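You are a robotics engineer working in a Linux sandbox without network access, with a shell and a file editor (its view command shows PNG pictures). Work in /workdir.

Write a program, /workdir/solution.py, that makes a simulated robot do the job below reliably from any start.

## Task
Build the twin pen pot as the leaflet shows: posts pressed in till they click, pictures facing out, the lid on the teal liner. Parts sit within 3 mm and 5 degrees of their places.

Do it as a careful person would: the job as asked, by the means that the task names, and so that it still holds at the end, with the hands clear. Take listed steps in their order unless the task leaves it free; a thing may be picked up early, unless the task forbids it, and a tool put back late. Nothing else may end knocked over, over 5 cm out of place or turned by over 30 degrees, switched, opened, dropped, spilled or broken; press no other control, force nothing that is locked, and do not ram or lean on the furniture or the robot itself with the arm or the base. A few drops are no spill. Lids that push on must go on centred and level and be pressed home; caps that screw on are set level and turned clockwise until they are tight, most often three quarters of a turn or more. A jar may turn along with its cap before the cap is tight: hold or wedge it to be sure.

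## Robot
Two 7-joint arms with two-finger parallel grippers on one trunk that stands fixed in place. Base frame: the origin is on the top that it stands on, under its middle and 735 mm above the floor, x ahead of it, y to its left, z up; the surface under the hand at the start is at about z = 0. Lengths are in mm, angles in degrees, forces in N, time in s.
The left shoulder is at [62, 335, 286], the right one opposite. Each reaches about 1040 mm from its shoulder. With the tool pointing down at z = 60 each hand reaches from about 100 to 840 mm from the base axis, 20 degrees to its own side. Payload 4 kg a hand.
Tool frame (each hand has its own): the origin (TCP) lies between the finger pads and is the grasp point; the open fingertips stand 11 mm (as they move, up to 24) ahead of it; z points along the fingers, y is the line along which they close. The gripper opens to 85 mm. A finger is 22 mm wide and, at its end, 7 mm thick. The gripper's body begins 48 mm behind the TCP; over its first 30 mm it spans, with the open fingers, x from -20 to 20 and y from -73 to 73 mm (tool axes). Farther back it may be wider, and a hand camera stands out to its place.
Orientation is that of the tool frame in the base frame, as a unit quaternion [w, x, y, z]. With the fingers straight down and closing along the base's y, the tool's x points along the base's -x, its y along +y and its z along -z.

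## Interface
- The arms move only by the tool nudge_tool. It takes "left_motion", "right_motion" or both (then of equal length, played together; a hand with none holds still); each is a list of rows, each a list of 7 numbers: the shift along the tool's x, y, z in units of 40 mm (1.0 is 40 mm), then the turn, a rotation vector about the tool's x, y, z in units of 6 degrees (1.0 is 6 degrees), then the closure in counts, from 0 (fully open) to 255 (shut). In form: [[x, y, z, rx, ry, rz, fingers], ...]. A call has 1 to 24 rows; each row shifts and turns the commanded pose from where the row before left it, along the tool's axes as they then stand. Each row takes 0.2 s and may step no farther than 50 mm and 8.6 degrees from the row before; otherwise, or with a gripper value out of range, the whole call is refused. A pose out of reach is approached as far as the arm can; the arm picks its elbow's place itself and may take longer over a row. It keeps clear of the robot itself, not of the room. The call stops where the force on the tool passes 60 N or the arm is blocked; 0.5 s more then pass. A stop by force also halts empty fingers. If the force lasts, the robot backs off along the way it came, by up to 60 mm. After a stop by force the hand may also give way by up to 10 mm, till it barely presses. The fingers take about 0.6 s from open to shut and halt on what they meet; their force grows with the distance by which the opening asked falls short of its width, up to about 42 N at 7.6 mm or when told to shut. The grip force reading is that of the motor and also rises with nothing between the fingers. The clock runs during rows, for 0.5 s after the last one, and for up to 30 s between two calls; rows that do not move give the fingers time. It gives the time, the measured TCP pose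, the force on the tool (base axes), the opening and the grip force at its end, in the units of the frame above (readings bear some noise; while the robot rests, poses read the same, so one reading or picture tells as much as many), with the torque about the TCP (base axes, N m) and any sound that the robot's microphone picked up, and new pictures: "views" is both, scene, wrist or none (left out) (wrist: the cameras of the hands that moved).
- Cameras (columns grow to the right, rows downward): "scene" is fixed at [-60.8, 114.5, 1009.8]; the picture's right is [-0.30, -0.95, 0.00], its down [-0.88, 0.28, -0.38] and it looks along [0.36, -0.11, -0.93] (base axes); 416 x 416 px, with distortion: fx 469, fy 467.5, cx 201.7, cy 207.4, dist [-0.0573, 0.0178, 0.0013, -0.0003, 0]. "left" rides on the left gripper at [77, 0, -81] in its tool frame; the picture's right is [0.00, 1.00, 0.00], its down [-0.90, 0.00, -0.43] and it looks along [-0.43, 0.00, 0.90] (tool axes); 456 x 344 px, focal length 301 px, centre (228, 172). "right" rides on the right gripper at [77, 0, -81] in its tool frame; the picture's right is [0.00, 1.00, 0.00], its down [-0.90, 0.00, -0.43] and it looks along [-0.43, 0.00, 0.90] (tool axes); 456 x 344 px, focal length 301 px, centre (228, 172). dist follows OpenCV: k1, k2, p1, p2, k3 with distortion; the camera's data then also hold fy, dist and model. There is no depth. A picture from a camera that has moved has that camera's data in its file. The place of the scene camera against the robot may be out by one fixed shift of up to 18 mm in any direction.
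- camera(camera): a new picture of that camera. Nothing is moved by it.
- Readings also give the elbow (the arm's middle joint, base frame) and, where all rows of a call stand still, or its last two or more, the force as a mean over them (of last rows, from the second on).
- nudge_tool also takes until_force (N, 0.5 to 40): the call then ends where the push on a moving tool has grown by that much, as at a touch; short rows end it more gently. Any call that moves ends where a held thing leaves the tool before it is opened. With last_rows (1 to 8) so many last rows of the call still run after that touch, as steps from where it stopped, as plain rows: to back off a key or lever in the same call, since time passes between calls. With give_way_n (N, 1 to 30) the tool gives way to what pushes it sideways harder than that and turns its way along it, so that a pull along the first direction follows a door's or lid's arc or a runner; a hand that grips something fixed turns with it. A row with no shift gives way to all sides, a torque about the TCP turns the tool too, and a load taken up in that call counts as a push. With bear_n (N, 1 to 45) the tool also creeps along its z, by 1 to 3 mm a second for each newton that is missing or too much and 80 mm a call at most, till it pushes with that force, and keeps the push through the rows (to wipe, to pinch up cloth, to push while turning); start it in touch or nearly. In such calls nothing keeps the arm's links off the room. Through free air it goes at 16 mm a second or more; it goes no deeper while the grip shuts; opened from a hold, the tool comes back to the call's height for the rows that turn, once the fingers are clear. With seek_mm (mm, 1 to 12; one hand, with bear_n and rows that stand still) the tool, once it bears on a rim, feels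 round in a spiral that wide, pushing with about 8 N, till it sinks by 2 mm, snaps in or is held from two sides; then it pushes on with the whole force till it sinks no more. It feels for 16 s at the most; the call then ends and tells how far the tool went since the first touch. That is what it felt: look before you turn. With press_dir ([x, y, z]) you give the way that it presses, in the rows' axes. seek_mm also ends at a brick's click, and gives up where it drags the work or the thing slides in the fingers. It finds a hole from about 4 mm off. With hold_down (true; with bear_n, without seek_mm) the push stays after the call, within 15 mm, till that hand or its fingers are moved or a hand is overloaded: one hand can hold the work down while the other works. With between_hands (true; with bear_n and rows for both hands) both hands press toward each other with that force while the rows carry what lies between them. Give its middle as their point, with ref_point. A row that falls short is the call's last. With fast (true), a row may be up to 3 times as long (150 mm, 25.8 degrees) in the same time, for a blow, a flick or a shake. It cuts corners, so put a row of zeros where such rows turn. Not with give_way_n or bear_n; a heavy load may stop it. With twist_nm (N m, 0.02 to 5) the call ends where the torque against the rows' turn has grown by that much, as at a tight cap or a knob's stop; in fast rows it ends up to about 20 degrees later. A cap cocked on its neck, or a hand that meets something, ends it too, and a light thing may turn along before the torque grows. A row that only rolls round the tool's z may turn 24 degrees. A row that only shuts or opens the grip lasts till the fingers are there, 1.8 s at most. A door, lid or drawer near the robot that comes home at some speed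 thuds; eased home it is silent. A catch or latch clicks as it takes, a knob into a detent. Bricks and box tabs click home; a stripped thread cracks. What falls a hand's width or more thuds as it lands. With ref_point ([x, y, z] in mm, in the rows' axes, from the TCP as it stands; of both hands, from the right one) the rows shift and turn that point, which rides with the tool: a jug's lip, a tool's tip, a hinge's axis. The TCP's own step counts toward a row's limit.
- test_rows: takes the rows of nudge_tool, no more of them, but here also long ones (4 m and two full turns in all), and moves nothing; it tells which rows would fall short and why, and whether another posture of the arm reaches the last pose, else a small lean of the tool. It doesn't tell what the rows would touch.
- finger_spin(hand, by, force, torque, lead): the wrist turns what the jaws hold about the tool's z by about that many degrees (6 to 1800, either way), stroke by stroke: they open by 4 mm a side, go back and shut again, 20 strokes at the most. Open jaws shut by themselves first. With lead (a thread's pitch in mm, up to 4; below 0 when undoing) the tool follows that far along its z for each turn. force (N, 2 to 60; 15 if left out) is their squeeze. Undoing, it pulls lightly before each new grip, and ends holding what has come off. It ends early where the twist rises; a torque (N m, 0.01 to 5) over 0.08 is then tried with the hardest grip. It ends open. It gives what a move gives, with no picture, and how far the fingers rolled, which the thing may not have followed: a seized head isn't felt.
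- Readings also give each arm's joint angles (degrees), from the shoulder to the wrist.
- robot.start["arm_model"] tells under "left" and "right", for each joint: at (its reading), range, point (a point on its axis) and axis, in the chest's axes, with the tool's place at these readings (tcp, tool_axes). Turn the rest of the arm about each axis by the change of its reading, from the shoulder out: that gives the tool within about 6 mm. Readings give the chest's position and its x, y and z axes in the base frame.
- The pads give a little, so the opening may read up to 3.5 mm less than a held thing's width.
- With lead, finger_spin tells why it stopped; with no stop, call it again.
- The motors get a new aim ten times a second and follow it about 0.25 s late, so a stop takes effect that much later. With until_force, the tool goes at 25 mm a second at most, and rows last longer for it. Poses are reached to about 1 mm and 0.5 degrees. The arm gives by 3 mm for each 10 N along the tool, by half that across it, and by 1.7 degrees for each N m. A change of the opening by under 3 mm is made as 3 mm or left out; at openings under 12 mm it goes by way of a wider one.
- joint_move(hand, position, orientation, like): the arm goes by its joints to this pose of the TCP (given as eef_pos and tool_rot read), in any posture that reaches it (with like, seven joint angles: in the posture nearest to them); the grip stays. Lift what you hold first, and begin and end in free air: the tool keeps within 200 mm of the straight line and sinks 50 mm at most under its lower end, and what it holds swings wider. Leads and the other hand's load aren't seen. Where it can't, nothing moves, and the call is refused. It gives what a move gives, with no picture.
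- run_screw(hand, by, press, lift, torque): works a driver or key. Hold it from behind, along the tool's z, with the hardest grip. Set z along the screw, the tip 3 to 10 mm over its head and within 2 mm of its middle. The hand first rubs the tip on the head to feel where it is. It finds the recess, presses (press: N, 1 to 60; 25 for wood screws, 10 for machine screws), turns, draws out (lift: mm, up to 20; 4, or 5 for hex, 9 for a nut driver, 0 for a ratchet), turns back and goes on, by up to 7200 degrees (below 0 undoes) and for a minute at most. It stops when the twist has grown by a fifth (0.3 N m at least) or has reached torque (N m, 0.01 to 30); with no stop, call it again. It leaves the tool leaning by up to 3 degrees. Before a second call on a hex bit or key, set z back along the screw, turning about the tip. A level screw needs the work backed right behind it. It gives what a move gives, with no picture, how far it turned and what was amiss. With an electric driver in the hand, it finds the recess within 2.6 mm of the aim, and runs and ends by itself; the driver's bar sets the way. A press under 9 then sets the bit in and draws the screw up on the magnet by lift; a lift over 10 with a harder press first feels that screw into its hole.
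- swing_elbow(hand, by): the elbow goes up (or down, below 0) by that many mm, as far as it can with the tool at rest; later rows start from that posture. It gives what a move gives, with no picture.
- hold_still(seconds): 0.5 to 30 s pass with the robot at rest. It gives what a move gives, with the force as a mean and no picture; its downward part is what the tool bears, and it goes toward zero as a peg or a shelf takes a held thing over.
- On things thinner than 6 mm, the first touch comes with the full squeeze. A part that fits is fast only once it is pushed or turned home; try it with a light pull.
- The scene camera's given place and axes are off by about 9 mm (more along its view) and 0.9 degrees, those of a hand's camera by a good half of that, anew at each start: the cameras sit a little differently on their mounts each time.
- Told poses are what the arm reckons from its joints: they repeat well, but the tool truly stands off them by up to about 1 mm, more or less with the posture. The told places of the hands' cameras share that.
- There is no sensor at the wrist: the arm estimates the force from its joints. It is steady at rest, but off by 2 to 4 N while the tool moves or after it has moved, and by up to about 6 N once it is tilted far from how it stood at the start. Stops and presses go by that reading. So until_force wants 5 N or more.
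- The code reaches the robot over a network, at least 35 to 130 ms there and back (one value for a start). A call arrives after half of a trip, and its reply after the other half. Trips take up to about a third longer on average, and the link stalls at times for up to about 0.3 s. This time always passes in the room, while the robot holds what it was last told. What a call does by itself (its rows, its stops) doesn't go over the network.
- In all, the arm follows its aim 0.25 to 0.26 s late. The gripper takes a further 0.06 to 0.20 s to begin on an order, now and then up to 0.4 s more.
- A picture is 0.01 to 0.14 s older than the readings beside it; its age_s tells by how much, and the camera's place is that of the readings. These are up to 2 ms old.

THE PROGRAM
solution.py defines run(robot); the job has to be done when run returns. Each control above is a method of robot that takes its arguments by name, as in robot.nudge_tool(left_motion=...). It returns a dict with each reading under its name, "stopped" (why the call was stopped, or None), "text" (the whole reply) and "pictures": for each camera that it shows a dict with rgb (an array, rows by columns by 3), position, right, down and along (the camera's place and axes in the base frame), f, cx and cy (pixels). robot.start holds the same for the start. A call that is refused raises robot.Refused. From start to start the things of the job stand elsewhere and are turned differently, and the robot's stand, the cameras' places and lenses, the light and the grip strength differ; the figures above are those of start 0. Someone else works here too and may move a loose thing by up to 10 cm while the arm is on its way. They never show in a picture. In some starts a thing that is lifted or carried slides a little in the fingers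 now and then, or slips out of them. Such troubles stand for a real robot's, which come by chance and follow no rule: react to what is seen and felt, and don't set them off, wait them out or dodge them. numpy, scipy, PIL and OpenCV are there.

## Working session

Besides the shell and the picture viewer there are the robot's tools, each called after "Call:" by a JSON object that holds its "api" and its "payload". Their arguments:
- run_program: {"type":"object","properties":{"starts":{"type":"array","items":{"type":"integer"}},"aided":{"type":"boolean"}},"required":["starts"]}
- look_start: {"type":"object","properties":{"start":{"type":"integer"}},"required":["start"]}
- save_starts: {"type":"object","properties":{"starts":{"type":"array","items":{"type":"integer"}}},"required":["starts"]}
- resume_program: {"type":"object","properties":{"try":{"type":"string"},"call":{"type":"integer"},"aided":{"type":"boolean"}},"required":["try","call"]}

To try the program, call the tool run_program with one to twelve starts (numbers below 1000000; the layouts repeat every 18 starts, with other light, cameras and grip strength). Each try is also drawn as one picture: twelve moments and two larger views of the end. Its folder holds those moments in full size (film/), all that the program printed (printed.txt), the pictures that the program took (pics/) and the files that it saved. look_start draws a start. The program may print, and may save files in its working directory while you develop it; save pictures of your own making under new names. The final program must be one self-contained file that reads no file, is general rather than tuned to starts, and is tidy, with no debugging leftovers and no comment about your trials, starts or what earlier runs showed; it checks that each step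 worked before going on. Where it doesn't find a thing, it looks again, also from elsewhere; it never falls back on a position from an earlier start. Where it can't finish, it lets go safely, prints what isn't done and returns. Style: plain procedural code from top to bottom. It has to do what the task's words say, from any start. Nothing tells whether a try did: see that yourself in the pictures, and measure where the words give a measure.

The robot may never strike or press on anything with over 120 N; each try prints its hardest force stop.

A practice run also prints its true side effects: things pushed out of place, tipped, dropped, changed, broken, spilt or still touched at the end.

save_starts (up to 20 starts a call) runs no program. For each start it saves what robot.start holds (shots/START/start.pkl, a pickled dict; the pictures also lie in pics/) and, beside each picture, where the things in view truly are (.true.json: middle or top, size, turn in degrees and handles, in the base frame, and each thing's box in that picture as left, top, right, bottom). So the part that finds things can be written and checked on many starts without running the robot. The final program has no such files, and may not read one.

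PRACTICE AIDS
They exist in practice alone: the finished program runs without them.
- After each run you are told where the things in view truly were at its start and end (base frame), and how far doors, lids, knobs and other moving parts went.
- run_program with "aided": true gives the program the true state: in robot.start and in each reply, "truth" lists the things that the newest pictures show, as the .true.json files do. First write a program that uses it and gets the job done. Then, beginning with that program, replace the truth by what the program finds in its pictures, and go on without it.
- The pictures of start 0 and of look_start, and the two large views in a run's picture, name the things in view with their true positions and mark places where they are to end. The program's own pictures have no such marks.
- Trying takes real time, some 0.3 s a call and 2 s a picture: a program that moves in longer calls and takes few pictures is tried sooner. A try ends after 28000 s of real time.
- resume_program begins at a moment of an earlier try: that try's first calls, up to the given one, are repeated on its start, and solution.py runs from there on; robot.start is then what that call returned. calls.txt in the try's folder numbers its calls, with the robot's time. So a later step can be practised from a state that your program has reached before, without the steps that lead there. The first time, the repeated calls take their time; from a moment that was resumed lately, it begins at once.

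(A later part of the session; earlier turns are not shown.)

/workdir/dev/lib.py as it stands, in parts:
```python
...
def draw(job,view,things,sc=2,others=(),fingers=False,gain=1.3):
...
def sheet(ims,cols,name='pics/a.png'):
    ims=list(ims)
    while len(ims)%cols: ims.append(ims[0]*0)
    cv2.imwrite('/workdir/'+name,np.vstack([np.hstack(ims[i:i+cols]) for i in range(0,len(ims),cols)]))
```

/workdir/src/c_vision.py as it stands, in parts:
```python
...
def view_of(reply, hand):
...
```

```bash
cd /workdir && cat src/c_vision.py src/d_hand.py src/e_world.py
```

```text
# ---------------------------------------------------------------- seeing

def view_of(reply, hand):
    picture = reply["pictures"][hand]
    told = at(*picture["position"])
    told[:3, :3] = np.array([picture["right"], picture["down"], picture["along"]]).T
    return dict(hand=hand, told=told, tool=tool_pose(reply, hand), image=picture["rgb"].astype(np.float32),
                f=picture["f"], centre=np.array([picture["cx"], picture["cy"]]),
                fingers=finger_solids(reply[hand + "_gripper_width"]))


def camera_of(job, view):
    return view["told"] @ job["mount"][view["hand"]]


def project(view, camera, points):
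    local = (points - camera[:3, 3]) @ camera[:3, :3]
    return local[..., :2] / np.maximum(local[..., 2:], 1) * view["f"] + view["centre"]


def sample(image, pixels, how=cv2.INTER_LINEAR):
    return cv2.remap(image, pixels.astype(np.float32), None, how, borderMode=cv2.BORDER_REPLICATE)


def in_picture(view, pixels):
    return ((pixels > 3) & (pixels < np.array(view["image"].shape[1::-1]) - 4)).all(-1)


def hidden(eye, points, pose, solids):
    """Which points lie behind one of the boxes, seen from the eye."""
    back = inv(pose)
    eye = apply(back, eye)
    rays = (apply(back, points) - eye)[:, None] + 1e-9
    a, b = (solids[:, 0] + 0.02 - eye) / rays, (solids[:, 1] - 0.02 - eye) / rays
    enter, leave = np.minimum(a, b).max(-1), np.maximum(a, b).min(-1)
    return ((enter < leave) & (enter < 1) & (leave > 0)).any(1)


def visible(job, view, part, pose, others):
    """The indices of a part's edge points that a view shows."""
    camera = camera_of(job, view)
    points = apply(pose, part["points"])
    keep = np.flatnonzero(in_picture(view, project(view, camera, points)))
    screens = [(pose, part["solids"]), (view["tool"], view["fingers"])]
    for where, solids in screens + [(p, other["solids"]) for other, p in others]:
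        keep = keep[~hidden(camera[:3, 3], points[keep], where, solids)]
    return keep


def colour_mask(view, colour):
    image = cv2.GaussianBlur(view["image"], (0, 0), 0.8) + 4
    light = image.mean(2)
    measures = np.log(image[..., 0] / image[..., 1]), np.log(image[..., 2] / image[..., 1]), light / np.median(light)
    return np.all([(m > low) & (m < high) for m, (low, high) in zip(measures, COLOURS[colour])], 0).astype(np.float32)


def edge_field(image):
    """Cosine and sine of twice the direction across the edge at each pixel, fading where there is none."""
    smooth = cv2.GaussianBlur(np.log(image + 25), (0, 0), 0.7)
    du, dv = cv2.Sobel(smooth, cv2.CV_32F, 1, 0) / 8, cv2.Sobel(smooth, cv2.CV_32F, 0, 1) / 8
    uu, vv, uv = (du * du).sum(2), (dv * dv).sum(2), (du * dv).sum(2)
    return np.dstack([uu - vv, 2 * uv]) / (uu + vv + 0.06 ** 2)[..., None]


def free_of_fingers(job, view):
    camera = camera_of(job, view)
    mask = np.ones(view["image"].shape[:2], np.float32)
    for solid in view["fingers"]:
        corners = project(view, camera, apply(view["tool"], list(itertools.product(*solid.T))))
        cv2.fillConvexPoly(mask, cv2.convexHull(corners.astype(np.int32)), 0)
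    return cv2.erode(mask, np.ones((5, 5)))


def plan_view(job, views, colour, grid):
    """Edges and colour of several views, laid over each other on a level grid."""
    total, weight = 0, 1e-3
    for view in views:
        camera = camera_of(job, view)
        pixels = project(view, camera, grid)
        trust = (sample(free_of_fingers(job, view), pixels) * in_picture(view, pixels)
                 * (300 / norm(grid - camera[:3, 3], axis=2)) ** 3)
        layers = np.dstack([edge_field(sample(view["image"], pixels)), sample(colour_mask(view, colour), pixels)])
        total, weight = total + layers * trust[..., None], weight + trust
    return (total / weight[..., None]).astype(np.float32)


def search(job, views, part, lying, area, count=1):
    """The best places in an area for a part that lies so over the base's origin, as (score, pose)."""
    points, ways = apply(lying, part["points"]), part["ways"] @ lying[:3, :3].T
    level = points[:, 2].max()
    top = points[:, 2] > level - 0.1
    spots = (points[top, 0] + 1j * points[top, 1])
    across = -(ways[top, 0] + 1j * ways[top, 1]) ** 2 * part["weights"][top] / part["weights"][top].sum()
    faces = np.array([x + 1j * y for low, high in np.sort(apply(lying, part["solids"]), axis=1)
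                      if abs(high[2] - level) < 0.1
                      for x in np.arange(low[0] + 1, high[0], 2) for y in np.arange(low[1] + 1, high[1], 2)])
    cell = 2.0 if abs(spots).max() > 60 else 1.0
    radius = int(abs(spots).max() / cell) + 2
    margin = radius * cell
    xs, ys = (np.arange(low - margin, high + margin, cell) for low, high in np.transpose(area))
    layers = plan_view(job, views, part["colour"], np.dstack(np.meshgrid(xs, ys, [level])))
    best, best_yaw = np.zeros((2, len(ys), len(xs)))
    repeat = part["repeat"] if abs(lying[2, 2]) > 0.99 else 360
    for yaw in np.linspace(0, repeat, int(repeat * radius / 90), endpoint=False):
        spin = np.exp(1j * np.radians(yaw))
        marks = [(spots, (across * spin ** 2).real), (spots, (across * spin ** 2).imag), (faces, 1 / len(faces))]
        answers = []
        for layer, (where, value) in enumerate(marks):
            cells = np.round(where * spin / cell) + radius * (1 + 1j)
            stencil = np.zeros((2 * radius + 1, 2 * radius + 1), np.float32)
            np.add.at(stencil, (cells.imag.astype(int), cells.real.astype(int)), value)
            answers.append(cv2.filter2D(layers[..., layer], -1, stencil, borderType=cv2.BORDER_CONSTANT))
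        score = (answers[0] + answers[1]) * np.minimum(answers[2] / 0.7, 1)
        best_yaw[score > best] = yaw
        best = np.maximum(best, score)
    best[:radius] = best[-radius:] = best[:, :radius] = best[:, -radius:] = 0
    found = []
    for _ in range(count):
        row, column = np.unravel_index(best.argmax(), best.shape)
        found.append((best[row, column], at(xs[column], ys[row], 0, best_yaw[row, column]) @ lying))
        cv2.circle(best, (int(column), int(row)), int(max(radius * 1.3, 22)), 0, -1)
    return found


def match_edges(job, view, part, pose, others, reach):
    """Looks across each visible edge of a part for the picture's edge, within reach (pixels)."""
    camera = camera_of(job, view)
    keep = visible(job, view, part, pose, others)
    points = part["points"][keep]
    pixels = project(view, camera, apply(pose, points))
    along = project(view, camera, apply(pose, points + 0.1 * part["ways"][keep])) - pixels
    along /= norm(along, axis=1, keepdims=True) + 1e-12
    across = along[:, ::-1] * [1, -1]
    match = dict(view=view, points=points, pixels=pixels, across=across, weights=part["weights"][keep],
                 found=np.zeros(len(keep), bool))
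    if not len(keep):
        return match
    a, b = cKDTree(pixels).query_pairs(4, output_type="ndarray").T
    gap = abs(((pixels[a] - pixels[b]) * across[a]).sum(1))
    merged = (abs((along[a] * along[b]).sum(1)) > 0.95) & (gap > 0.05) & (gap < 2)
    match["weights"][np.r_[a[merged], b[merged]]] *= 0.05
    steps = np.arange(-reach - 1, reach + 1.1, 0.5)
    line = pixels[:, None] + steps[:, None] * across[:, None]
    profile = sum(sample(view["image"], line + s * along[:, None], cv2.INTER_CUBIC) for s in (-1, 0, 1)) / 3
    slope = norm(profile[:, 2:] - profile[:, :-2], axis=2)
    before, here, after = slope[:, :-2], slope[:, 1:-1], slope[:, 2:]
    peaks = here * ((here >= before) & (here > after) & (here > 6)) * np.exp(-(steps[2:-2] / reach) ** 2)
    pick = np.arange(len(keep)), peaks.argmax(1)
    bend = np.minimum(before[pick] - 2 * here[pick] + after[pick], -1e-3)
    match["found"] = peaks[pick] > 0
    offset = (steps[2:-2][pick[1]] + 0.25 * (before[pick] - after[pick]) / bend) * match["found"]
    match["pixels"] = pixels + offset[:, None] * across
    return match


def misfit(match, camera, pose):
    """How far, in pixels, each edge point lies from the edge that was found for it."""
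    pixels = project(match["view"], camera, apply(pose, match["points"]))
    return ((pixels - match["pixels"]) * match["across"]).sum(1)


def penalty(match, camera, pose):
    """Least-squares terms for the misfit, in which stray matches count for little."""
    error = misfit(match, camera, pose) / 0.4
    return np.sign(error) * np.sqrt(np.log1p(error ** 2) * match["weights"]) * match["found"]


def agreement(job, matches, pose):
    """The share of a part's visible edges that the pictures confirm."""
    good = sum(m["weights"][m["found"] & (abs(misfit(m, camera_of(job, m["view"]), pose)) < 0.9)].sum()
               for m in matches)
    return good / (sum(m["weights"].sum() for m in matches) + 1)


def refine(job, views, part, guess, slack, others=(), reaches=(4, 2.5, 1.5), pivot=None):
    """Fits a part's edges to the views. slack: the likely shifts and turns at the pivot. Gives pose, agreement."""
    pivot = guess if pivot is None else pivot
    arm = inv(pivot) @ guess
    change = np.zeros(6)

    def moved(x):
        return pivot @ pose_of(x[:3], x[3:]) @ arm

    def terms(x):
        pose = moved(x)
        return np.concatenate([x / slack] + [penalty(m, camera_of(job, m["view"]), pose) for m in matches])

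    for reach in reaches:
        matches = [match_edges(job, view, part, moved(change), others, reach) for view in views]
        change = least_squares(terms, change, max_nfev=25, xtol=1e-4).x
    return moved(change), agreement(job, matches, moved(change))


def likely_slides(job, view, part, grasp, count):
    """The grasps near the given one whose edges across the fingers lie best on the picture's."""
    keep = visible(job, view, part, view["tool"] @ grasp, ())
    keep = keep[abs(part["ways"][keep] @ grasp[1, :3]) > 0.7]
    keep = keep[::len(keep) // 60 + 1]
    if not len(keep):
        return []
    points = apply(at(z=-PAD) @ grasp, part["points"][keep])
    camera = inv(view["tool"]) @ camera_of(job, view)
    field = -edge_field(view["image"])[..., 0] * cv2.dilate(colour_mask(view, part["colour"]), np.ones((7, 7))).clip(0.5)
    shifts, tilts = np.arange(-14, 14.1, 0.7), np.arange(-30, 30.1, 1.0)
    offsets = np.stack(np.meshgrid(shifts, [0], shifts + PAD), -1).reshape(-1, 1, 3)
    score = np.array([sample(field, project(view, camera, apply(pitched(tilt), points) + offsets))
                      @ part["weights"][keep] for tilt in tilts])
    slides = []
    for _ in range(count):
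        i, j = np.unravel_index(score.argmax(), score.shape)
        slides.append(at(*offsets[j, 0]) @ pitched(tilts[i]) @ at(z=-PAD) @ grasp)
        score[np.ix_(abs(tilts - tilts[i]) < 4, norm(offsets[:, 0] - offsets[j], axis=1) < 3)] = -np.inf
    return slides


def grasp_seen(job, view, part, grasp):
    """The pose of the held part in the tool's frame, as the hand's own picture shows it."""
    tool = view["tool"]

    def fitted(guess, slack):
        pose, share = refine(job, [view], part, tool @ guess, slack, (), (3, 2, 1.5), tool @ at(z=PAD))
        return inv(tool) @ pose, share

    steady = fitted(grasp, [0.4, 0.3, 0.15, 0.3, 0.1, 1])
    slid = max((fitted(guess, [2, 0.3, 2, 0.3, 2, 2]) for guess in [grasp] + likely_slides(job, view, part, grasp, 5)),
               key=lambda fit: fit[1])
    return slid[0] if slid[1] > steady[1] + 0.35 else steady[0]


# ---------------------------------------------------------------- finding the things

WORK_AREA = np.array([(130, -440), (530, 440)])
STANDING = [3, 3, 0.4, 0.1, 0.1, 3]


def around(pose, reach):
    return pose[:2, 3] + [[-reach], [reach]]


def wide_views(job, hand, shift=0):
    """Pictures of a hand's half of the table."""
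    side, middle = SIDE[hand], WORK_AREA[:, 0].mean() + shift
    park(job, other_hand(hand))
    goals = [aimed_at(job, hand, (middle + x, side * y, 0), 410, side * yaw, 14)
             for x, y, yaw in ((20, 270, 115), (-10, 190, 60), (10, 50, 80))]
    return [look(job, hand, over_top(job, hand, goal)) for goal in goals]


def fit_mount(job, hand, matches):
    """The camera's mount and the plinth's pose that explain the plinth's edges in all views."""
    def unpack(x):
        return pose_of(x[:3], x[3:6]), job["plinth"] @ at(*x[6:])

    def errors(x):
        mount, plinth = unpack(x)
        return np.concatenate([x[:6] / [8, 8, 8, 1, 1, 1]] + [misfit(m, m["view"]["told"] @ mount, plinth)[m["found"]]
                                                              for m in matches])

    start = np.r_[job["mount"][hand][:3, 3], turn_of(job["mount"][hand]), np.zeros(4)]
    job["mount"][hand], job["plinth"] = unpack(least_squares(errors, start, loss="soft_l1", f_scale=0.3).x)


def calibrate(job, hand):
    """Finds how a hand's camera sits on its mount, from views of the plinth. Tells whether they agree."""
    plinth, views, matches = KIT["plinth"], [], []
    for yaw, distance, lean in ((45, 215, -10), (100, 300, 20), (170, 215, -12), (235, 230, 18)):
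        goal = aimed_at(job, hand, job["plinth"][:3, 3], distance, SIDE[hand] * yaw, lean)
        view = look(job, hand, over_top(job, hand, raised(goal, job["skyline"] + 47)))
        guesses = [search(job, [view], plinth, at(z=job["plinth"][2, 3] + rise), around(job["plinth"], 40))[0]
                   for rise in (-16, -8, 0, 8, 16)]
        pose, share = refine(job, [view], plinth, max(guesses, key=lambda g: g[0])[1], [5, 5, 10, 1, 1, 3])
        if share < 0.45:
            return False
        views.append(view)
        matches.append(match_edges(job, view, plinth, pose, (), 1.5))
    fit_mount(job, hand, matches)
    matches = [match_edges(job, view, plinth, job["plinth"], (), 1.5) for view in views]
    fit_mount(job, hand, matches)
    return min(agreement(job, [match], job["plinth"]) for match in matches) > 0.6


def spot_plinth(job, views):
    """Finds the plinth roughly, in single views of a camera that needn't be calibrated yet."""
    for view in reversed(views):
        guesses = [search(job, [view], KIT["plinth"], at(z=level), WORK_AREA)[0] for level in (24, 44)]
        score, pose = max(guesses, key=lambda guess: guess[0])
        pose, share = refine(job, [view], KIT["plinth"], pose, [5, 5, 15, 1, 1, 3])
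        if score > 0.25 and share > 0.65:
            job["plinth"] = pose
            return True
    return False


def get_bearings(job):
    """Finds the plinth and calibrates both cameras on it. Gives the wide views taken on the way."""
    all_views = []
    for hand in ("right", "left"):
        for shift in (0, 40, -40, 0):
            views = wide_views(job, hand, shift)
            if spot_plinth(job, views) and calibrate(job, hand):
                break
        else:
            raise RuntimeError("the plinth can't be found")
        all_views += views
    job["mat"] = job["plinth"][2, 3] - KIT["plinth"]["rest"]
    return all_views


def take_stock(job, views, kinds):
    """Notes where the parts of these kinds stand that are still to be used."""
    for kind in kinds:
        part = KIT[kind]
        wanted = [k for k, _ in STEPS[len(job["built"]):]].count(kind)
        found = search(job, views, part, at(z=job["mat"] + part["rest"]), WORK_AREA, wanted + 2)
        job["loose"][kind] = [pose for score, pose in found if score > 0.35 and not on_plinth(job, pose)][:wanted]


def on_plinth(job, pose):
    return (abs(apply(inv(job["plinth"]), pose[:3, 3])[:2]) < PLINTH["bounds"][1, :2]).all()


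def pot_shape(job, kinds):
    """The pot as built so far, with the edges of its parts of these kinds."""
    parts = [("plinth", at())] + job["built"]
    shown = [(KIT[kind], place) for kind, place in parts if kind in kinds]
    return dict(points=np.vstack([apply(place, part["points"]) for part, place in shown]),
                ways=np.vstack([part["ways"] @ place[:3, :3].T for part, place in shown]),
                weights=np.concatenate([part["weights"] for part, _ in shown]),
                solids=np.vstack([np.sort(apply(place, KIT[kind]["solids"]), axis=1) for kind, place in parts]))


def loose_things(job, but=None):
    return [(KIT[kind], pose) for kind, poses in job["loose"].items() for pose in poses if pose is not but]


def track_pot(job, view, held=()):
    """Updates the plinth's pose from a view. Tells whether the pot is seen about where it was."""
    pot = pot_shape(job, ("plinth", "post", "top frame"))
    pose, share = refine(job, [view], pot, job["plinth"], [2, 2, 0.7, 0.001, 0.001, 1.5], loose_things(job) + list(held))
    if share > 0.45:
        job["plinth"] = pose
    return share > 0.45
```

```bash
cd /workdir && cat src/f_job.py dev/wrap.py dev/lib.py mk.sh
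```

```text
# ---------------------------------------------------------------- taking a part

def clearance(job, tool, opening, but):
    """How far the open hand stays from the pot and the loose things."""
    spread = np.array(list(itertools.product((0, 0.5, 1), repeat=3)))
    solids = np.vstack([finger_solids(opening), [box(77, 0, -105, -55, 50, 50)]])
    points = apply(tool, np.vstack([low + spread * (high - low) for low, high in solids]))
    gaps = []
    for part, pose in loose_things(job, but) + [(pot_shape(job, KIT), job["plinth"])]:
        local = apply(inv(pose), points)[:, None]
        gaps.append(np.maximum(part["solids"][:, 0] - local, local - part["solids"][:, 1]).max(2).min())
    return min(gaps)


def plan_grasp(job, kind, pose, place):
    """Chooses the hand and the way round that it takes the part and sets it in. Gives the load to be."""
    part = KIT[kind]
    high = job["skyline"] + 35 + part["hold"]
    turns = range(0, 360, part["repeat"])
    options = []
    for hand, take, put, lean in itertools.product(SIDE, turns, turns, (0, -8, 8)):
        if (kind == "picture panel" and put != take) or ("liner" in kind and put % 180):
            continue
        holding = at(z=part["hold"] - PAD + abs(lean) / 8) @ pitched(lean) @ at(z=PAD) @ DOWN
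        tools = [pose @ at(yaw=take) @ holding, job["plinth"] @ place @ at(yaw=put) @ holding]
        ease = min(ease_of(job, hand, raised(tool, level)) for tool in tools for level in (0, high))
        if ease <= 0:
            continue
        room = min(clearance(job, tools[0], part["width"] + 14, pose) / 8, 1)
        stances = np.array([stance_of(job, hand, tool) for tool in [job["aim"][hand]] + tools])
        effort = abs(np.diff(stances[:, 6])).sum() / 500 + norm(stances[1, :3] - stances[0, :3]) / 1000 + abs(lean) / 20
        options.append((ease + 2 * room - effort, dict(hand=hand, kind=kind, part=part, tool=tools[0],
                                                       place=place @ at(yaw=put), grasp=inv(holding))))
    if not options:
        raise RuntimeError(f"the {kind} is out of reach")
    return max(options, key=lambda option: option[0])[1]


def sight(job, view, kind, pose):
    """Looks for a standing part near where it was last seen. Gives its pose or None."""
    part = KIT[kind]
    score, guess = search(job, [view], part, at(z=pose[2, 3]), around(pose, 8))[0]
    others = loose_things(job, pose) + [(pot_shape(job, KIT), job["plinth"])]
    found, share = refine(job, [view], part, guess, STANDING, others)
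    if score < 0.2 or share < 0.55:
        return None
    return min((found @ at(yaw=yaw) for yaw in range(0, 360, part["repeat"])), key=lambda p: apart(p, pose)[1])


def shows_picture(job, view, pose):
    """Whether the face of a panel that a view shows is bluer at the sky's place than at its margin."""
    camera = camera_of(job, view)
    y = 2 * np.sign(apply(inv(pose), camera[:3, 3])[1])
    spots = [[(x, y, z) for x in range(-14, 15, 2)] for z in (54, 66)]
    colours = sample(view["image"], project(view, camera, apply(pose, spots))) + 4
    sky, margin = np.median(np.log(colours[..., 2] / colours[..., 0]), axis=1)
    return sky - margin > 0.15


def picture_forward(job, pose, place):
    """Looks at one face of a picture panel. Gives its pose with the picture on its +y face, or None."""
    load = plan_grasp(job, "picture panel", pose, place)
    hand = load["hand"]
    toward = -1 if pose[0, 1] > 0 else 1
    park(job, other_hand(hand))
    goal = at(*pose[:3, 1] * 75 * toward) @ at(z=60) @ load["tool"] @ at(x=-10)
    view = look(job, hand, over_top(job, hand, goal))
    found = sight(job, view, "picture panel", pose)
    if found is None or shows_picture(job, view, found) == (toward > 0):
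        return found
    return found @ at(yaw=180)


def holds(job, hand, part):
    return job["closure"][hand] == 255 and -2 < opening_now(job, hand) - part["width"] < 2.5


def take(job, kind, place):
    """Grips the next loose part of a kind. Gives the load, or None if the part wasn't there to take."""
    part, stock = KIT[kind], job["loose"][kind]
    opening = part["width"] + 14
    if kind == "picture panel":
        stock[0] = picture_forward(job, stock[0], place)
    hover = None
    for _ in range(4):
        if stock[0] is None:
            stock.clear()
            return None
        load = plan_grasp(job, kind, stock[0], place)
        hand, tool = load["hand"], load["tool"]
        last, hover = hover, raised(at(z=45) @ tool, job["skyline"] + 47)
        if last is not None and max(apart(job["aim"][hand], hover)) < 6:
            break
        park(job, other_hand(hand))
        job["closure"][hand] = closure_for(opening)
        stock[0] = sight(job, look(job, hand, over_top(job, hand, hover)), kind, stock[0])
    stock.pop(0)
    entry = at(z=part["bounds"][1, 2] - part["hold"] + finger_reach(opening) + 6) @ tool
    if move(job, hand, [entry], 20) and move(job, hand, [tool], 5, until_force=7):
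        grip(job, hand, 0)
        if holds(job, hand, part):
            miss = inv(tool_now(job, hand)) @ tool
            load["grasp"] = at(miss[0, 3], 0, miss[2, 3]) @ pitched(turn_of(miss)[1]) @ load["grasp"]
            return load
        grip(job, hand, opening)
    move(job, hand, [hover], 15)
    stock.clear()
    return None


# ---------------------------------------------------------------- setting a part in

HOVER = 3
SUPPORTS = {"post": ["plinth"], "pink panel": ["post"], "picture panel": ["post"], "top frame": ["plinth", "post"],
            "teal liner": ["top frame"], "red liner": ["top frame"], "lid": ["teal liner"]}


def measure(job, load, view):
    """Finds the held part and its seat in a view, and so the tool's pose with the part home."""
    load["grasp"] = grasp_seen(job, view, load["part"], load["grasp"])
    held = [(load["part"], view["tool"] @ load["grasp"])]
    if not track_pot(job, view, held):
        return False
    support = refine(job, [view], pot_shape(job, SUPPORTS[load["kind"]]), job["plinth"],
                     [0.7, 0.7, 0.05, 0.001, 0.001, 1], loose_things(job) + held, (3, 1.5))[0]
    load["home"] = support @ load["place"] @ inv(load["grasp"])
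    return True


def carry(job, load):
    """Lifts the part out and brings it high over its seat. Tells whether it is still held."""
    hand, part = load["hand"], load["part"]
    below = part["hold"] - part["bounds"][0, 2]
    if move(job, hand, [at(z=16) @ job["aim"][hand]], 6):
        view = look(job, hand, over_top(job, hand, job["plinth"] @ load["place"] @ inv(load["grasp"]), max(below, 50))[:2])
    if not holds(job, hand, part):
        return False
    if not measure(job, load, view):
        raise RuntimeError("the pot can't be found")
    return True


def short_of_home(job, load):
    return tool_now(job, load["hand"])[2, 3] - load["home"][2, 3]


def line_up(job, load):
    """Brings the part just over the mouth of its seat, until a picture shows it there."""
    hand = load["hand"]
    lift = at(z=load["part"]["travel"] + HOVER)
    if short_of_home(job, load) > lift[2, 3] + 10:
        move(job, hand, [raised(load["home"], job["aim"][hand][2, 3] - 5), at(z=3) @ lift @ load["home"]], 20)
    for _ in range(4):
        view = look(job, hand, [lift @ load["home"]], settle=True)
        if not holds(job, hand, load["part"]) or not measure(job, load, view):
            return False
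        distance, angle = apart(view["tool"], lift @ load["home"])
        if distance < 1 and angle < 1:
            break
    return True


def lower_in(job, load, offset):
    """Lowers the part into its seat with a slight circling. Tells how far short of home it stopped."""
    travel, home = load["part"]["travel"], load["home"]
    aside = apply(home @ load["grasp"], (*offset, 0)) - apply(home @ load["grasp"], (0, 0, 0))
    heights = travel + np.array([2.5, 1.8, 1.2, 0.7, 0.3, -0.1, -0.5, -0.9, -1.4, -2, -3])
    path = [at(*aside) @ at(0.4 * np.cos(2.2 * k), 0.4 * np.sin(2.2 * k), z) @ home for k, z in enumerate(heights)]
    rest = np.r_[np.linspace(heights[-1], 2, int(travel / 4.5) + 1)[1:], np.arange(1, -3.1, -1)]
    drive(job, load["hand"], path + [at(z=z) @ at(*aside) @ home for z in rest], until_force=6)
    return short_of_home(job, load)


def press(job, hand, force):
    """Pushes straight down until the force has grown by about that much, and eases off again."""
    move(job, hand, [at(z=-3 - 0.36 * force) @ job["aim"][hand]], 1.2, until_force=min(force, 40))
    move(job, hand, [raised(job["aim"][hand], tool_now(job, hand)[2, 3])], 6)


def clicked(job):
    return any("snap" in text or "click" in text for text in job["heard"])


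def insert(job, load):
    """Sets the held part into its seat. Tells whether it went in."""
    hand, part = load["hand"], load["part"]
    for offset in [(0, 0), (0, 0), (0.5, 0), (-0.5, 0), (0, 0.5), (0, -0.5), (1, 0), (-1, 0), (1.6, 0), (-1.6, 0)]:
        if not line_up(job, load):
            return False
        if lower_in(job, load, offset) < min(part["travel"] / 2, 4):
            return True
        move(job, hand, [raised(job["aim"][hand], load["home"][2, 3] + part["travel"] + HOVER)], 8)
    raise RuntimeError(f"the {load['kind']} won't go in")


def fit_part(job, kind, place):
    part = KIT[kind]
    load = take(job, kind, place) if job["loose"][kind] else None
    if load is None:
        raise RuntimeError(f"the {kind} wasn't taken")
    hand = load["hand"]
    job["heard"] = []
    if not carry(job, load) or not insert(job, load):
        raise RuntimeError(f"the {kind} was lost")
    press(job, hand, 26 if kind == "post" else 8)
    short = short_of_home(job, load)
    grip(job, hand, part["width"] + 12)
    view = look(job, hand, [at(z=35) @ job["aim"][hand], at(z=70) @ job["aim"][hand]])
    job["built"].append((kind, place))
    track_pot(job, view)
    job["skyline"] = max(job["skyline"], apply(job["plinth"] @ place, part["bounds"])[1, 2])
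    if short > 1.5 or kind == "post" and not clicked(job):
        print("NOT HOME", kind, short)


def build(job):
    for hand in SIDE:
        unwind(job, hand)
    take_stock(job, get_bearings(job), dict(STEPS))
    for kind, place in STEPS:
        fit_part(job, kind, place)


def run(robot):
    start = robot.start
    joints = {hand: np.array(start["arm_model"][hand]["point"]) + start["chest position"] for hand in SIDE}
    job = dict(robot=robot, reply=start, heard=[], built=[], loose={}, skyline=100,
               shoulder={hand: joints[hand][1] for hand in SIDE},
               arm=norm(np.diff(joints["left"][[1, 3, 5]], axis=0), axis=1),
               aim={hand: tool_pose(start, hand) for hand in SIDE},
               closure={hand: 0 for hand in SIDE},
               eye={hand: inv(tool_pose(start, hand)) @ view_of(start, hand)["told"] for hand in SIDE},
               mount={hand: at() for hand in SIDE})
    try:
        build(job)
    except (RuntimeError, robot.Refused) as trouble:
        print("Not done:", trouble)
        return
    for hand in SIDE:
        park(job, hand)


# ======== practice wrapper ========
import pickle as _pk, types as _ty, time as _tm, traceback as _tb, copy as _cp
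_LOG = []; _J = {}; _CALLS = []
def _fmt(v):
    if isinstance(v, np.ndarray) and v.shape == (4, 4):
        return '[' + ' '.join('%.2f' % x for x in v[:3, 3]) + '|' + ' '.join('%.1f' % x for x in Rotation.from_matrix(v[:3, :3]).as_euler('xyz', degrees=True)) + ']'
    if isinstance(v, (float, np.floating)): return '%.2f' % v
        if 'grasp' in v and 'kind' in v: return '<%s %s G%s%s>' % (v['kind'], v['hand'], _fmt(DOWN @ v['grasp']), ' home' + _fmt(v['home']) if 'home' in v else '')
        if 'image' in v: return 'v%s' % v.get('n')
        return v.get('colour', '') if 'points' in v else ''
    if isinstance(v, (list, tuple)): return '(' + ','.join(_fmt(x) for x in v[:8]) + ')'
    return str(v)
def _state():
    j = _J['job']
    return _cp.deepcopy({k: v for k, v in j.items() if k not in ('robot', 'reply', 'views')})
def _trace(name, nargs, depth=[0]):
    f = globals().get(name)
    if f is None: return
    def g(*a, **k):
        if a and isinstance(a[0], dict) and 'mount' in a[0]: _J['job'] = a[0]
        if name == 'fit_part': print('== call', len(_LOG), 't', a[0]['reply']['time'], a[1], _fmt(a[2]))
        if name in ('fit_part', 'measure', 'sight', 'in_place'):
            _CALLS.append((name, len(_LOG), _state(), [x['n'] if isinstance(x, dict) and 'image' in x else {q: w for q, w in x.items() if q not in ('part', 'view')} if isinstance(x, dict) else x for x in a[1:]]))
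        depth[0] += 1
        try: r = f(*a, **k)
        finally: depth[0] -= 1
        if name == 'refine' and _J.get('quiet'): return r
        print(' ' * depth[0] + '#%d' % len(_LOG), name, *[_fmt(x) for x in a[1:1 + nargs]], '->', _fmt(r), flush=True)
        return r
    globals()[name] = g
for _n, _k in dict(fit_part=1, calibrate=1, refine=2, plan_grasp=0, take=1, measure=2, lower_in=0, press=2, shows_picture=1, sight=2, short_of_home=0, carry=0, insert=0, in_place=2, recover=1, hand_over=1, find_pot=0, press_post=0, side_check=1, find_fallen=1, pick_up=0, slid=0, stand_back=0).items(): _trace(_n, _k)
_view_of = view_of
def view_of(reply, hand): return dict(_view_of(reply, hand), n=len(_LOG))
_run = run
def run(robot):
    rec = _ty.SimpleNamespace(start=robot.start, Refused=robot.Refused)
    def wrap(name):
        def call(**k):
            r = getattr(robot, name)(**k); _LOG.append((name, k, r))
            extra = [l[:90] for l in r['text'].split('\n') if not l.startswith(('left', 'right', 'chest', 'time', 'truth', 'pictures'))]
            h = 'left' if 'left_motion' in k or k.get('hand') == 'left' else 'right'
            if extra and 'time' in r: print('      !', len(_LOG), r['time'], h, r[h + '_eef_pos'], 'F', r[h + '_contact_force'], 'w', r[h + '_gripper_width'], extra)
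            return r
        return call
    for n in ('nudge_tool', 'camera', 'joint_move', 'test_rows', 'hold_still', 'swing_elbow'): setattr(rec, n, wrap(n))
    t0 = _tm.time()
    try:
        globals().get('_custom', _run)(rec)
        if len(_J['job']['built']) < 17:
            rec.hold_still(seconds=1); rec.camera(camera='scene'); rec.camera(camera='left'); rec.camera(camera='right')
    except Exception: _tb.print_exc()
    _pk.dump(dict(start=robot.start, log=_LOG, calls=_CALLS, job=_state()), open('log.pkl', 'wb'))
    print(' ' * 2400)
    print('END built', len(_J['job']['built']), 'real %.0f s cpu %.0f' % (_tm.time() - t0, _tm.process_time()), {h: _fmt(m) for h, m in _J['job']['mount'].items()})
import glob,pickle,time
for _f in sorted(glob.glob('/workdir/src/*.py')): exec(compile(open(_f).read(),_f,'exec'))
np.set_printoptions(precision=2,suppress=True,linewidth=170)
def old_view(p,hand='right'):
    r=dict(p['reply']); r['pictures']={hand:p}; return view_of(r,hand)
def fmt(T): return '['+' '.join('%.2f'%x for x in T[:3,3])+' | '+' '.join('%.1f'%x for x in Rotation.from_matrix(T[:3,:3]).as_euler('xyz',degrees=True))+']'
def draw(job,view,things,sc=2,others=(),fingers=False,gain=1.3):
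    im=cv2.resize(np.clip(view['image'][:,:,::-1]*gain,0,255).astype(np.uint8),None,fx=sc,fy=sc,interpolation=cv2.INTER_CUBIC)
    for i,(k,T) in enumerate(things):
        keep=visible(job,view,k,T,list(others)+things[:i]+things[i+1:])
        for u in project(view,camera_of(job,view),apply(T,k['points'][keep])):
            x,y=((u+.5)*sc).astype(int); im[y,x]=(0,255,0)
    if fingers:
        m=cv2.resize(free_of_fingers(job,view),None,fx=sc,fy=sc).astype(np.uint8)
        cv2.drawContours(im,cv2.findContours(m,cv2.RETR_LIST,cv2.CHAIN_APPROX_NONE)[0],-1,(0,0,255),1)
    return im
def sheet(ims,cols,name='pics/a.png'):
    ims=list(ims)
    while len(ims)%cols: ims.append(ims[0]*0)
    cv2.imwrite('/workdir/'+name,np.vstack([np.hstack(ims[i:i+cols]) for i in range(0,len(ims),cols)]))
#!/bin/bash
# mk.sh [final | extra.py]
cd /workdir; cat src/*.py > solution.py
if [ "$1" != final ]; then cat dev/wrap.py $1 >> solution.py; fi
python3 -c "import runpy; runpy.run_path('solution.py')" && wc -l solution.py
```

```bash
cd /workdir && ls runs/010_start1 && grep -v "refine" runs/010_start1/printed.txt | cut -c1-220 | awk '/top frame/{f=1} f' | head -90
```

```text
calls.txt
film
film.png
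log.pkl
pics
printed.txt
solution.py
== call 224 t 574.2 top frame [0.00 0.00 70.00|0.0 0.0 0.0]
  #224 plan_grasp -> <top frame left G[-0.00 0.00 -18.00|0.0 0.0 0.0]>
  #226 sight v226 top frame -> [435.02 255.64 20.34|-0.0 0.0 -0.1]
  #226 plan_grasp -> <top frame left G[-0.00 0.00 -18.00|0.0 0.0 0.0]>
 #229 take top frame -> <top frame left G[-0.19 0.00 -18.46|0.0 -0.2 0.0]>
  #231 measure <top frame left G[-0.81 -0.61 -18.74|-0.3 -0.4 0.1] home[310.05 98.48 122.97|-179.7 -0.2 -0.8]> v231 -> True
 #231 carry -> True
  #231 short_of_home -> 60.23
  #233 measure <top frame left G[-0.89 -0.69 -18.33|-0.2 -0.5 0.0] home[310.07 98.26 123.04|-179.6 -0.3 -0.7]> v233 -> True
  #234 measure <top frame left G[-0.92 -0.62 -18.38|-0.3 -0.5 0.0] home[310.19 98.11 123.06|-179.7 -0.4 -0.8]> v234 -> True
      ! 235 604.4 left [310.1, 97.9, 123.2] F [-0.9, 1.2, 1.6] w 16.0 ['stopped in row 17 (left hand): the force on the tool changed by as much as was asked; the ']
   #235 short_of_home -> 0.14
  #235 lower_in -> 0.14
 #235 insert -> True
      ! 236 605.9 left [310.0, 97.9, 123.2] F [-1.1, 2.6, 2.0] w 16.0 ['stopped in row 5 (left hand): the force on the tool changed by as much as was asked; the c']
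 #237 press left 8 -> None
 #237 short_of_home -> 0.14
#239 fit_part top frame -> None
== call 239 t 609.6 teal liner [0.00 -32.00 0.00|0.0 0.0 90.0]
  #239 plan_grasp -> <teal liner left G[-0.00 0.00 -98.50|0.0 0.0 0.0]>
  #240 sight v240 teal liner -> [434.81 44.29 8.66|0.2 -0.0 -0.0]
  #240 plan_grasp -> <teal liner left G[-0.00 0.00 -98.50|0.0 0.0 0.0]>
 #243 take teal liner -> <teal liner left G[0.93 0.00 -98.34|0.0 -0.3 0.0]>
  #245 measure <teal liner left G[0.88 -0.02 -98.40|-0.2 -0.5 -0.2] home[310.34 66.76 131.72|179.6 0.1 -90.6]> v245 -> True
 #245 carry -> True
  #245 short_of_home -> 99.78
  #247 measure <teal liner left G[0.83 0.04 -98.34|-0.2 -0.6 -0.2] home[310.37 66.82 131.67|179.6 -0.0 -90.5]> v247 -> True
      ! 248 629.8 left [310.9, 67.0, 205.6] F [1.0, 0.0, 0.9] w 46.4 ['stopped in row 13 (left hand): the force on the tool changed by as much as was asked; the ']
   #248 short_of_home -> 73.93
  #248 lower_in -> 73.93
  #249 short_of_home -> 78.43
  #250 measure <teal liner left G[0.81 -0.11 -98.18|-0.2 -0.7 -0.2] home[310.76 67.48 134.40|179.6 -0.1 -89.9]> v250 -> True
  #251 measure <teal liner left G[1.28 0.26 -98.30|-0.2 -0.8 -0.2] home[310.64 67.50 134.43|179.7 -0.2 -90.0]> v251 -> True
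      ! 252 640.3 left [311.1, 67.2, 205.5] F [1.1, -0.4, -0.1] w 46.4 ['stopped in row 13 (left hand): the force on the tool changed by as much as was asked; the ']
   #252 short_of_home -> 71.07
  #252 lower_in -> 71.07
  #253 short_of_home -> 79.77
  #254 measure <teal liner left G[1.26 -0.19 -98.24|-0.3 -0.8 -0.2] home[310.81 68.35 133.63|179.6 -0.2 -90.2]> v254 -> True
      ! 255 647.5 left [311.1, 68.3, 205.3] F [-0.1, 0.0, 0.3] w 46.4 ['stopped in row 13 (left hand): the force on the tool changed by as much as was asked; the ']
   #255 short_of_home -> 71.67
  #255 lower_in -> 71.67
  #256 short_of_home -> 79.17
  #257 measure <teal liner left G[1.10 -0.05 -98.09|-0.2 -0.8 -0.3] home[310.86 68.28 133.08|179.6 -0.2 -90.1]> v257 -> True
  #258 measure <teal liner left G[1.09 -0.19 -98.19|-0.2 -0.8 -0.3] home[311.20 67.05 133.82|179.6 -0.2 -91.0]> v258 -> True
  #259 measure <teal liner left G[0.83 0.16 -98.20|-0.2 -0.8 -0.3] home[311.23 68.47 134.84|179.6 -0.2 -90.6]> v259 -> True
  #260 measure <teal liner left G[1.01 0.03 -98.27|-0.2 -0.7 -0.3] home[311.82 68.61 134.02|179.6 -0.1 -90.5]> v260 -> True
      ! 261 664.3 left [312.2, 67.9, 205.0] F [2.3, 0.7, -0.9] w 46.4 ['stopped in row 14 (left hand): the force on the tool changed by as much as was asked; the ']
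   #261 short_of_home -> 70.98
  #261 lower_in -> 70.98
  #262 short_of_home -> 79.38
  #263 measure <teal liner left G[0.83 0.11 -98.09|-0.2 -0.6 -0.4] home[312.19 65.60 132.91|179.6 0.1 -90.2]> v263 -> True
  #264 measure <teal liner left G[0.59 -0.42 -98.08|-0.2 -0.5 -0.3] home[311.66 67.56 135.64|179.6 0.1 -90.0]> v264 -> True
  #265 measure <teal liner left G[0.55 0.04 -98.12|-0.2 -0.5 -0.2] home[311.67 67.56 136.94|179.6 0.1 -90.0]> v265 -> True
  #266 measure <teal liner left G[0.32 0.01 -98.03|-0.2 -0.5 -0.3] home[311.23 67.59 138.94|179.7 0.1 -90.6]> v266 -> True
      ! 267 681.5 left [310.5, 67.4, 204.3] F [0.3, 0.7, 0.8] w 46.4 ['stopped in row 15 (left hand): the force on the tool changed by as much as was asked; the ']
   #267 short_of_home -> 65.36
  #267 lower_in -> 65.36
  #268 short_of_home -> 78.56
  #269 measure <teal liner left G[0.30 0.09 -98.16|-0.1 -0.6 -0.3] home[311.81 67.81 139.33|179.7 0.0 -90.4]> v269 -> True
      ! 270 689.3 left [312.8, 67.7, 204.2] F [0.6, 1.2, 0.8] w 46.4 ['stopped in row 15 (left hand): the force on the tool changed by as much as was asked; the ']
   #270 short_of_home -> 64.87
  #270 lower_in -> 64.87
  #271 short_of_home -> 79.07
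  #272 measure <teal liner left G[0.64 0.09 -98.32|-0.2 -0.5 -0.3] home[311.26 66.59 139.62|179.7 0.1 -91.9]> v272 -> True
  #273 measure <teal liner left G[0.13 0.06 -98.18|-0.2 -0.5 -0.2] home[311.41 67.19 144.00|179.6 0.1 -91.4]> v273 -> True
  #274 measure <teal liner left G[0.59 0.16 -98.31|-0.1 -0.5 -0.1] home[311.03 67.74 144.44|179.7 0.1 -91.2]> v274 -> True
      ! 275 703.7 left [311.1, 69.2, 209.1] F [1.2, -0.7, -0.1] w 46.4 ['stopped in row 15 (left hand): the force on the tool changed by as much as was asked; the ']
   #275 short_of_home -> 64.66
  #275 lower_in -> 64.66
  #276 short_of_home -> 79.96
  #277 measure <teal liner left G[0.53 -0.02 -98.14|-0.2 -0.5 -0.3] home[311.47 68.33 145.80|179.6 0.1 -91.6]> v277 -> True
  #278 measure <teal liner left G[0.56 0.21 -98.13|-0.2 -0.5 -0.3] home[312.12 65.90 146.26|179.7 0.1 -91.2]> v278 -> True
  #279 measure <teal liner left G[0.98 -0.08 -98.17|-0.2 -0.5 -0.4] home[310.77 66.88 149.28|179.7 0.1 -91.4]> v279 -> True
  #280 measure <teal liner left G[0.69 0.01 -98.01|-0.1 -0.5 -0.3] home[310.77 66.88 149.28|179.7 0.1 -91.4]> v280 -> False
 #280 insert -> False
Not done: the teal liner was lost
                                                                                                                                                                                                                            
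END built 14 real 875 s cpu 85 {'left': '[-5.35 -5.95 7.78|0.1 -0.0 0.1]', 'right': '[4.52 -0.63 8.77|0.0 -0.0 -0.4]'}
```

```bash
cd /workdir && grep -E "^==|lower_in|heard|NOT" runs/010_start1/printed.txt | cut -c1-200 | head -80
```

```text
== call 17 t 88.4 post [32.00 -64.00 0.00|0.0 0.0 0.0]
  #26 lower_in -> 0.74
      ! 27 132.8 left [341.9, 34.4, 100.0] F [-1.6, 7.5, 25.2] w 16.0 ['heard: snap']
== call 31 t 137.8 post [-32.00 -64.00 0.00|0.0 0.0 0.0]
  #41 lower_in -> 1.35
      ! 42 165.2 left [276.9, 34.6, 100.5] F [-0.4, 2.0, 1.5] w 16.0 ['heard: snap', 'stopped in row 12 (left hand): the force on the tool changed by as much as was asked; the ']
== call 45 t 169.0 post [32.00 0.00 0.00|0.0 0.0 0.0]
  #56 lower_in -> 0.89
      ! 57 200.2 left [341.9, 97.1, 100.8] F [-0.6, 1.9, 2.1] w 16.0 ['heard: snap', 'stopped in row 12 (left hand): the force on the tool changed by as much as was asked; the ']
== call 60 t 203.8 post [-32.00 0.00 0.00|0.0 0.0 0.0]
  #70 lower_in -> 10.86
  #73 lower_in -> -0.08
      ! 74 238.4 left [279.2, 96.8, 101.0] F [-0.8, 4.3, 0.1] w 16.0 ['heard: snap', 'stopped in row 12 (left hand): the force on the tool changed by as much as was asked; the ']
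== call 77 t 241.8 post [32.00 64.00 0.00|0.0 0.0 0.0]
  #86 lower_in -> 1.12
      ! 87 267.0 left [343.1, 160.2, 99.5] F [1.6, 1.9, 4.3] w 16.0 ['heard: snap', 'stopped in row 12 (left hand): the force on the tool changed by as much as was asked; the ']
== call 90 t 270.8 post [-32.00 64.00 0.00|0.0 0.0 0.0]
  #99 lower_in -> 0.25
      ! 100 294.1 left [278.9, 160.2, 100.6] F [0.9, 1.8, 0.4] w 16.0 ['heard: snap', 'stopped in row 11 (left hand): the force on the tool changed by as much as was asked; the ']
== call 103 t 297.5 pink panel [0.00 64.00 0.00|0.0 0.0 0.0]
  #115 lower_in -> -1.10
== call 119 t 333.9 pink panel [0.00 0.00 0.00|0.0 0.0 0.0]
  #130 lower_in -> -0.02
== call 134 t 368.0 pink panel [0.00 -64.00 0.00|0.0 0.0 0.0]
  #144 lower_in -> 1.13
== call 148 t 398.8 picture panel [-32.00 32.00 0.00|0.0 0.0 90.0]
  #160 lower_in -> -0.76
== call 164 t 436.8 picture panel [-32.00 -32.00 0.00|0.0 0.0 90.0]
  #175 lower_in -> 69.06
  #179 lower_in -> 69.28
  #183 lower_in -> -0.17
== call 187 t 488.9 picture panel [32.00 32.00 0.00|0.0 0.0 -90.0]
  #200 lower_in -> 0.31
== call 204 t 528.1 picture panel [32.00 -32.00 0.00|0.0 0.0 -90.0]
  #216 lower_in -> 68.62
  #220 lower_in -> -0.29
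== call 224 t 574.2 top frame [0.00 0.00 70.00|0.0 0.0 0.0]
  #235 lower_in -> 0.14
== call 239 t 609.6 teal liner [0.00 -32.00 0.00|0.0 0.0 90.0]
  #248 lower_in -> 73.93
  #252 lower_in -> 71.07
  #255 lower_in -> 71.67
  #261 lower_in -> 70.98
  #267 lower_in -> 65.36
  #270 lower_in -> 64.87
  #275 lower_in -> 64.66
```

```bash
cd /workdir && cat > /tmp/a.py <<'E'
exec(open('/workdir/dev/lib.py').read())
D=pickle.load(open('runs/010_start1/log.pkl','rb'))
log=D['log']
for i in range(229,262):
    n,k,r=log[i]
    if 'truth' in r and r['truth']:
        print(i+1,r['left_eef_pos'],[ (t['name'],t.get('middle',t.get('top')),t.get('size'),t.get('turn')) for t in r['truth'] if 'frame' in t['name'] or 'teal' in t['name']])
print(log[246][2]['truth'][:3])
ims=[]
for i in (233,239,247,250):
    r=log[i-1][2]; v=view_of(r,'left'); ims.append(draw(D['job'],v,[],sc=1.5) if 0 else cv2.resize(v['image'][:,:,::-1].astype(np.uint8),None,fx=1.5,fy=1.5))
sheet(ims,2)
E
python3 /tmp/a.py
```

```text
230 [435.0, 255.9, 55.1] [('white top frame', None, [146.0, 82.0, 6.0], None), ('teal liner', None, [46.0, 46.0, 88.0], None)]
231 [310.6, 99.2, 183.2] [('white top frame', None, [146.0, 82.0, 6.0], None), ('teal liner', None, [46.0, 46.0, 88.0], None)]
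232 [310.3, 98.5, 134.6] [('white top frame', None, [146.0, 82.0, 6.0], None), ('teal liner', None, [46.0, 46.0, 88.0], None)]
233 [309.6, 98.9, 132.2] [('white top frame', None, [146.0, 82.0, 6.0], None), ('teal liner', None, [46.0, 46.0, 88.0], None)]
234 [310.4, 98.3, 131.6] [('white top frame', None, [146.0, 82.0, 6.0], None), ('teal liner', None, [46.0, 46.0, 88.0], None)]
235 [310.1, 97.9, 123.2] [('white top frame', None, [146.0, 82.0, 6.0], None), ('teal liner', None, [46.0, 46.0, 88.0], None)]
236 [310.0, 97.9, 123.2] [('white top frame', None, [146.0, 82.0, 6.0], None), ('teal liner', None, [46.0, 46.0, 88.0], None)]
237 [310.0, 97.9, 123.2] [('white top frame', None, [146.0, 82.0, 6.0], None), ('teal liner', None, [46.0, 46.0, 88.0], None)]
238 [309.9, 97.9, 123.1] [('white top frame', None, [146.0, 82.0, 6.0], None), ('teal liner', None, [46.0, 46.0, 88.0], None)]
239 [310.0, 98.1, 192.9] [('white top frame', None, [146.0, 82.0, 6.0], None), ('teal liner', None, [46.0, 46.0, 88.0], None)]
240 [433.8, 44.7, 157.7] [('white top frame', None, [146.0, 82.0, 6.0], None), ('teal liner', None, [46.0, 46.0, 88.0], None)]
241 [433.9, 43.9, 120.6] [('white top frame', None, [146.0, 82.0, 6.0], None), ('teal liner', None, [46.0, 46.0, 88.0], None)]
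242 [434.3, 43.4, 106.9] [('white top frame', None, [146.0, 82.0, 6.0], None), ('teal liner', None, [46.0, 46.0, 88.0], None)]
243 [434.3, 43.5, 107.0] [('white top frame', None, [146.0, 82.0, 6.0], None), ('teal liner', None, [46.0, 46.0, 88.0], None)]
244 [434.5, 43.5, 123.2] [('white top frame', None, [146.0, 82.0, 6.0], None), ('teal liner', None, [46.0, 46.0, 88.0], None)]
245 [310.4, 65.2, 231.5] [('white top frame', None, [146.0, 82.0, 6.0], None), ('teal liner', None, [46.0, 46.0, 88.0], None)]
246 [310.3, 66.0, 212.8] [('white top frame', None, [146.0, 82.0, 6.0], None), ('teal liner', None, [46.0, 46.0, 88.0], None)]
247 [310.0, 66.0, 210.3] [('white top frame', None, [146.0, 82.0, 6.0], None), ('teal liner', None, [46.0, 46.0, 88.0], None)]
248 [310.9, 67.0, 205.6] [('white top frame', None, [146.0, 82.0, 6.0], None), ('teal liner', None, [46.0, 46.0, 88.0], None)]
249 [310.7, 67.3, 210.1] [('white top frame', None, [146.0, 82.0, 6.0], None), ('teal liner', None, [46.0, 46.0, 88.0], None)]
250 [310.1, 67.0, 210.4] [('white top frame', None, [146.0, 82.0, 6.0], None), ('teal liner', None, [46.0, 46.0, 88.0], None)]
251 [310.6, 67.3, 213.5] [('white top frame', None, [146.0, 82.0, 6.0], None), ('teal liner', None, [46.0, 46.0, 88.0], None)]
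252 [311.1, 67.2, 205.5] [('white top frame', None, [146.0, 82.0, 6.0], None), ('teal liner', None, [46.0, 46.0, 88.0], None)]
253 [310.3, 67.3, 214.2] [('white top frame', None, [146.0, 82.0, 6.0], None), ('teal liner', None, [46.0, 46.0, 88.0], None)]
254 [310.4, 68.1, 213.2] [('white top frame', None, [146.0, 82.0, 6.0], None), ('teal liner', None, [46.0, 46.0, 88.0], None)]
255 [311.1, 68.3, 205.3] [('white top frame', None, [146.0, 82.0, 6.0], None), ('teal liner', None, [46.0, 46.0, 88.0], None)]
256 [310.6, 68.9, 212.8] [('white top frame', None, [146.0, 82.0, 6.0], None), ('teal liner', None, [46.0, 46.0, 88.0], None)]
257 [310.2, 68.9, 212.6] [('white top frame', None, [146.0, 82.0, 6.0], None), ('teal liner', None, [46.0, 46.0, 88.0], None)]
258 [311.2, 68.4, 212.3] [('white top frame', None, [146.0, 82.0, 6.0], None), ('teal liner', None, [46.0, 46.0, 88.0], None)]
259 [311.1, 67.3, 212.6] [('white top frame', None, [146.0, 82.0, 6.0], None), ('teal liner', None, [46.0, 46.0, 88.0], None)]
260 [311.1, 68.7, 214.1] [('white top frame', None, [146.0, 82.0, 6.0], None), ('teal liner', None, [46.0, 46.0, 88.0], None)]
261 [312.2, 67.9, 205.0] [('white top frame', None, [146.0, 82.0, 6.0], None), ('teal liner', None, [46.0, 46.0, 88.0], None)]
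262 [311.8, 67.9, 213.4] [('white top frame', None, [146.0, 82.0, 6.0], None), ('teal liner', None, [46.0, 46.0, 88.0], None)]
[{'name': 'pen pot plinth', 'centre': [311.0, 99.0, 22.0], 'size': [160.0, 96.0, 26.0], 'yaw': -91.0, 'tilt': 0, 'foot_top_z': [9.0, 35.0]}, {'name': 'picture panel', 'centre': [279.0, 67.0, 70.0], 'size': [55.0, 4.0, 69.0], 'yaw': -91.0, 'tilt': 0, 'foot_top_z': [35.0, 104.0]}, {'name': 'picture panel', 'centre': [343.0, 131.0, 70.0], 'size': [55.0, 4.0, 69.0], 'yaw': 90.0, 'tilt': 0, 'foot_top_z': [35.0, 104.0]}]
```

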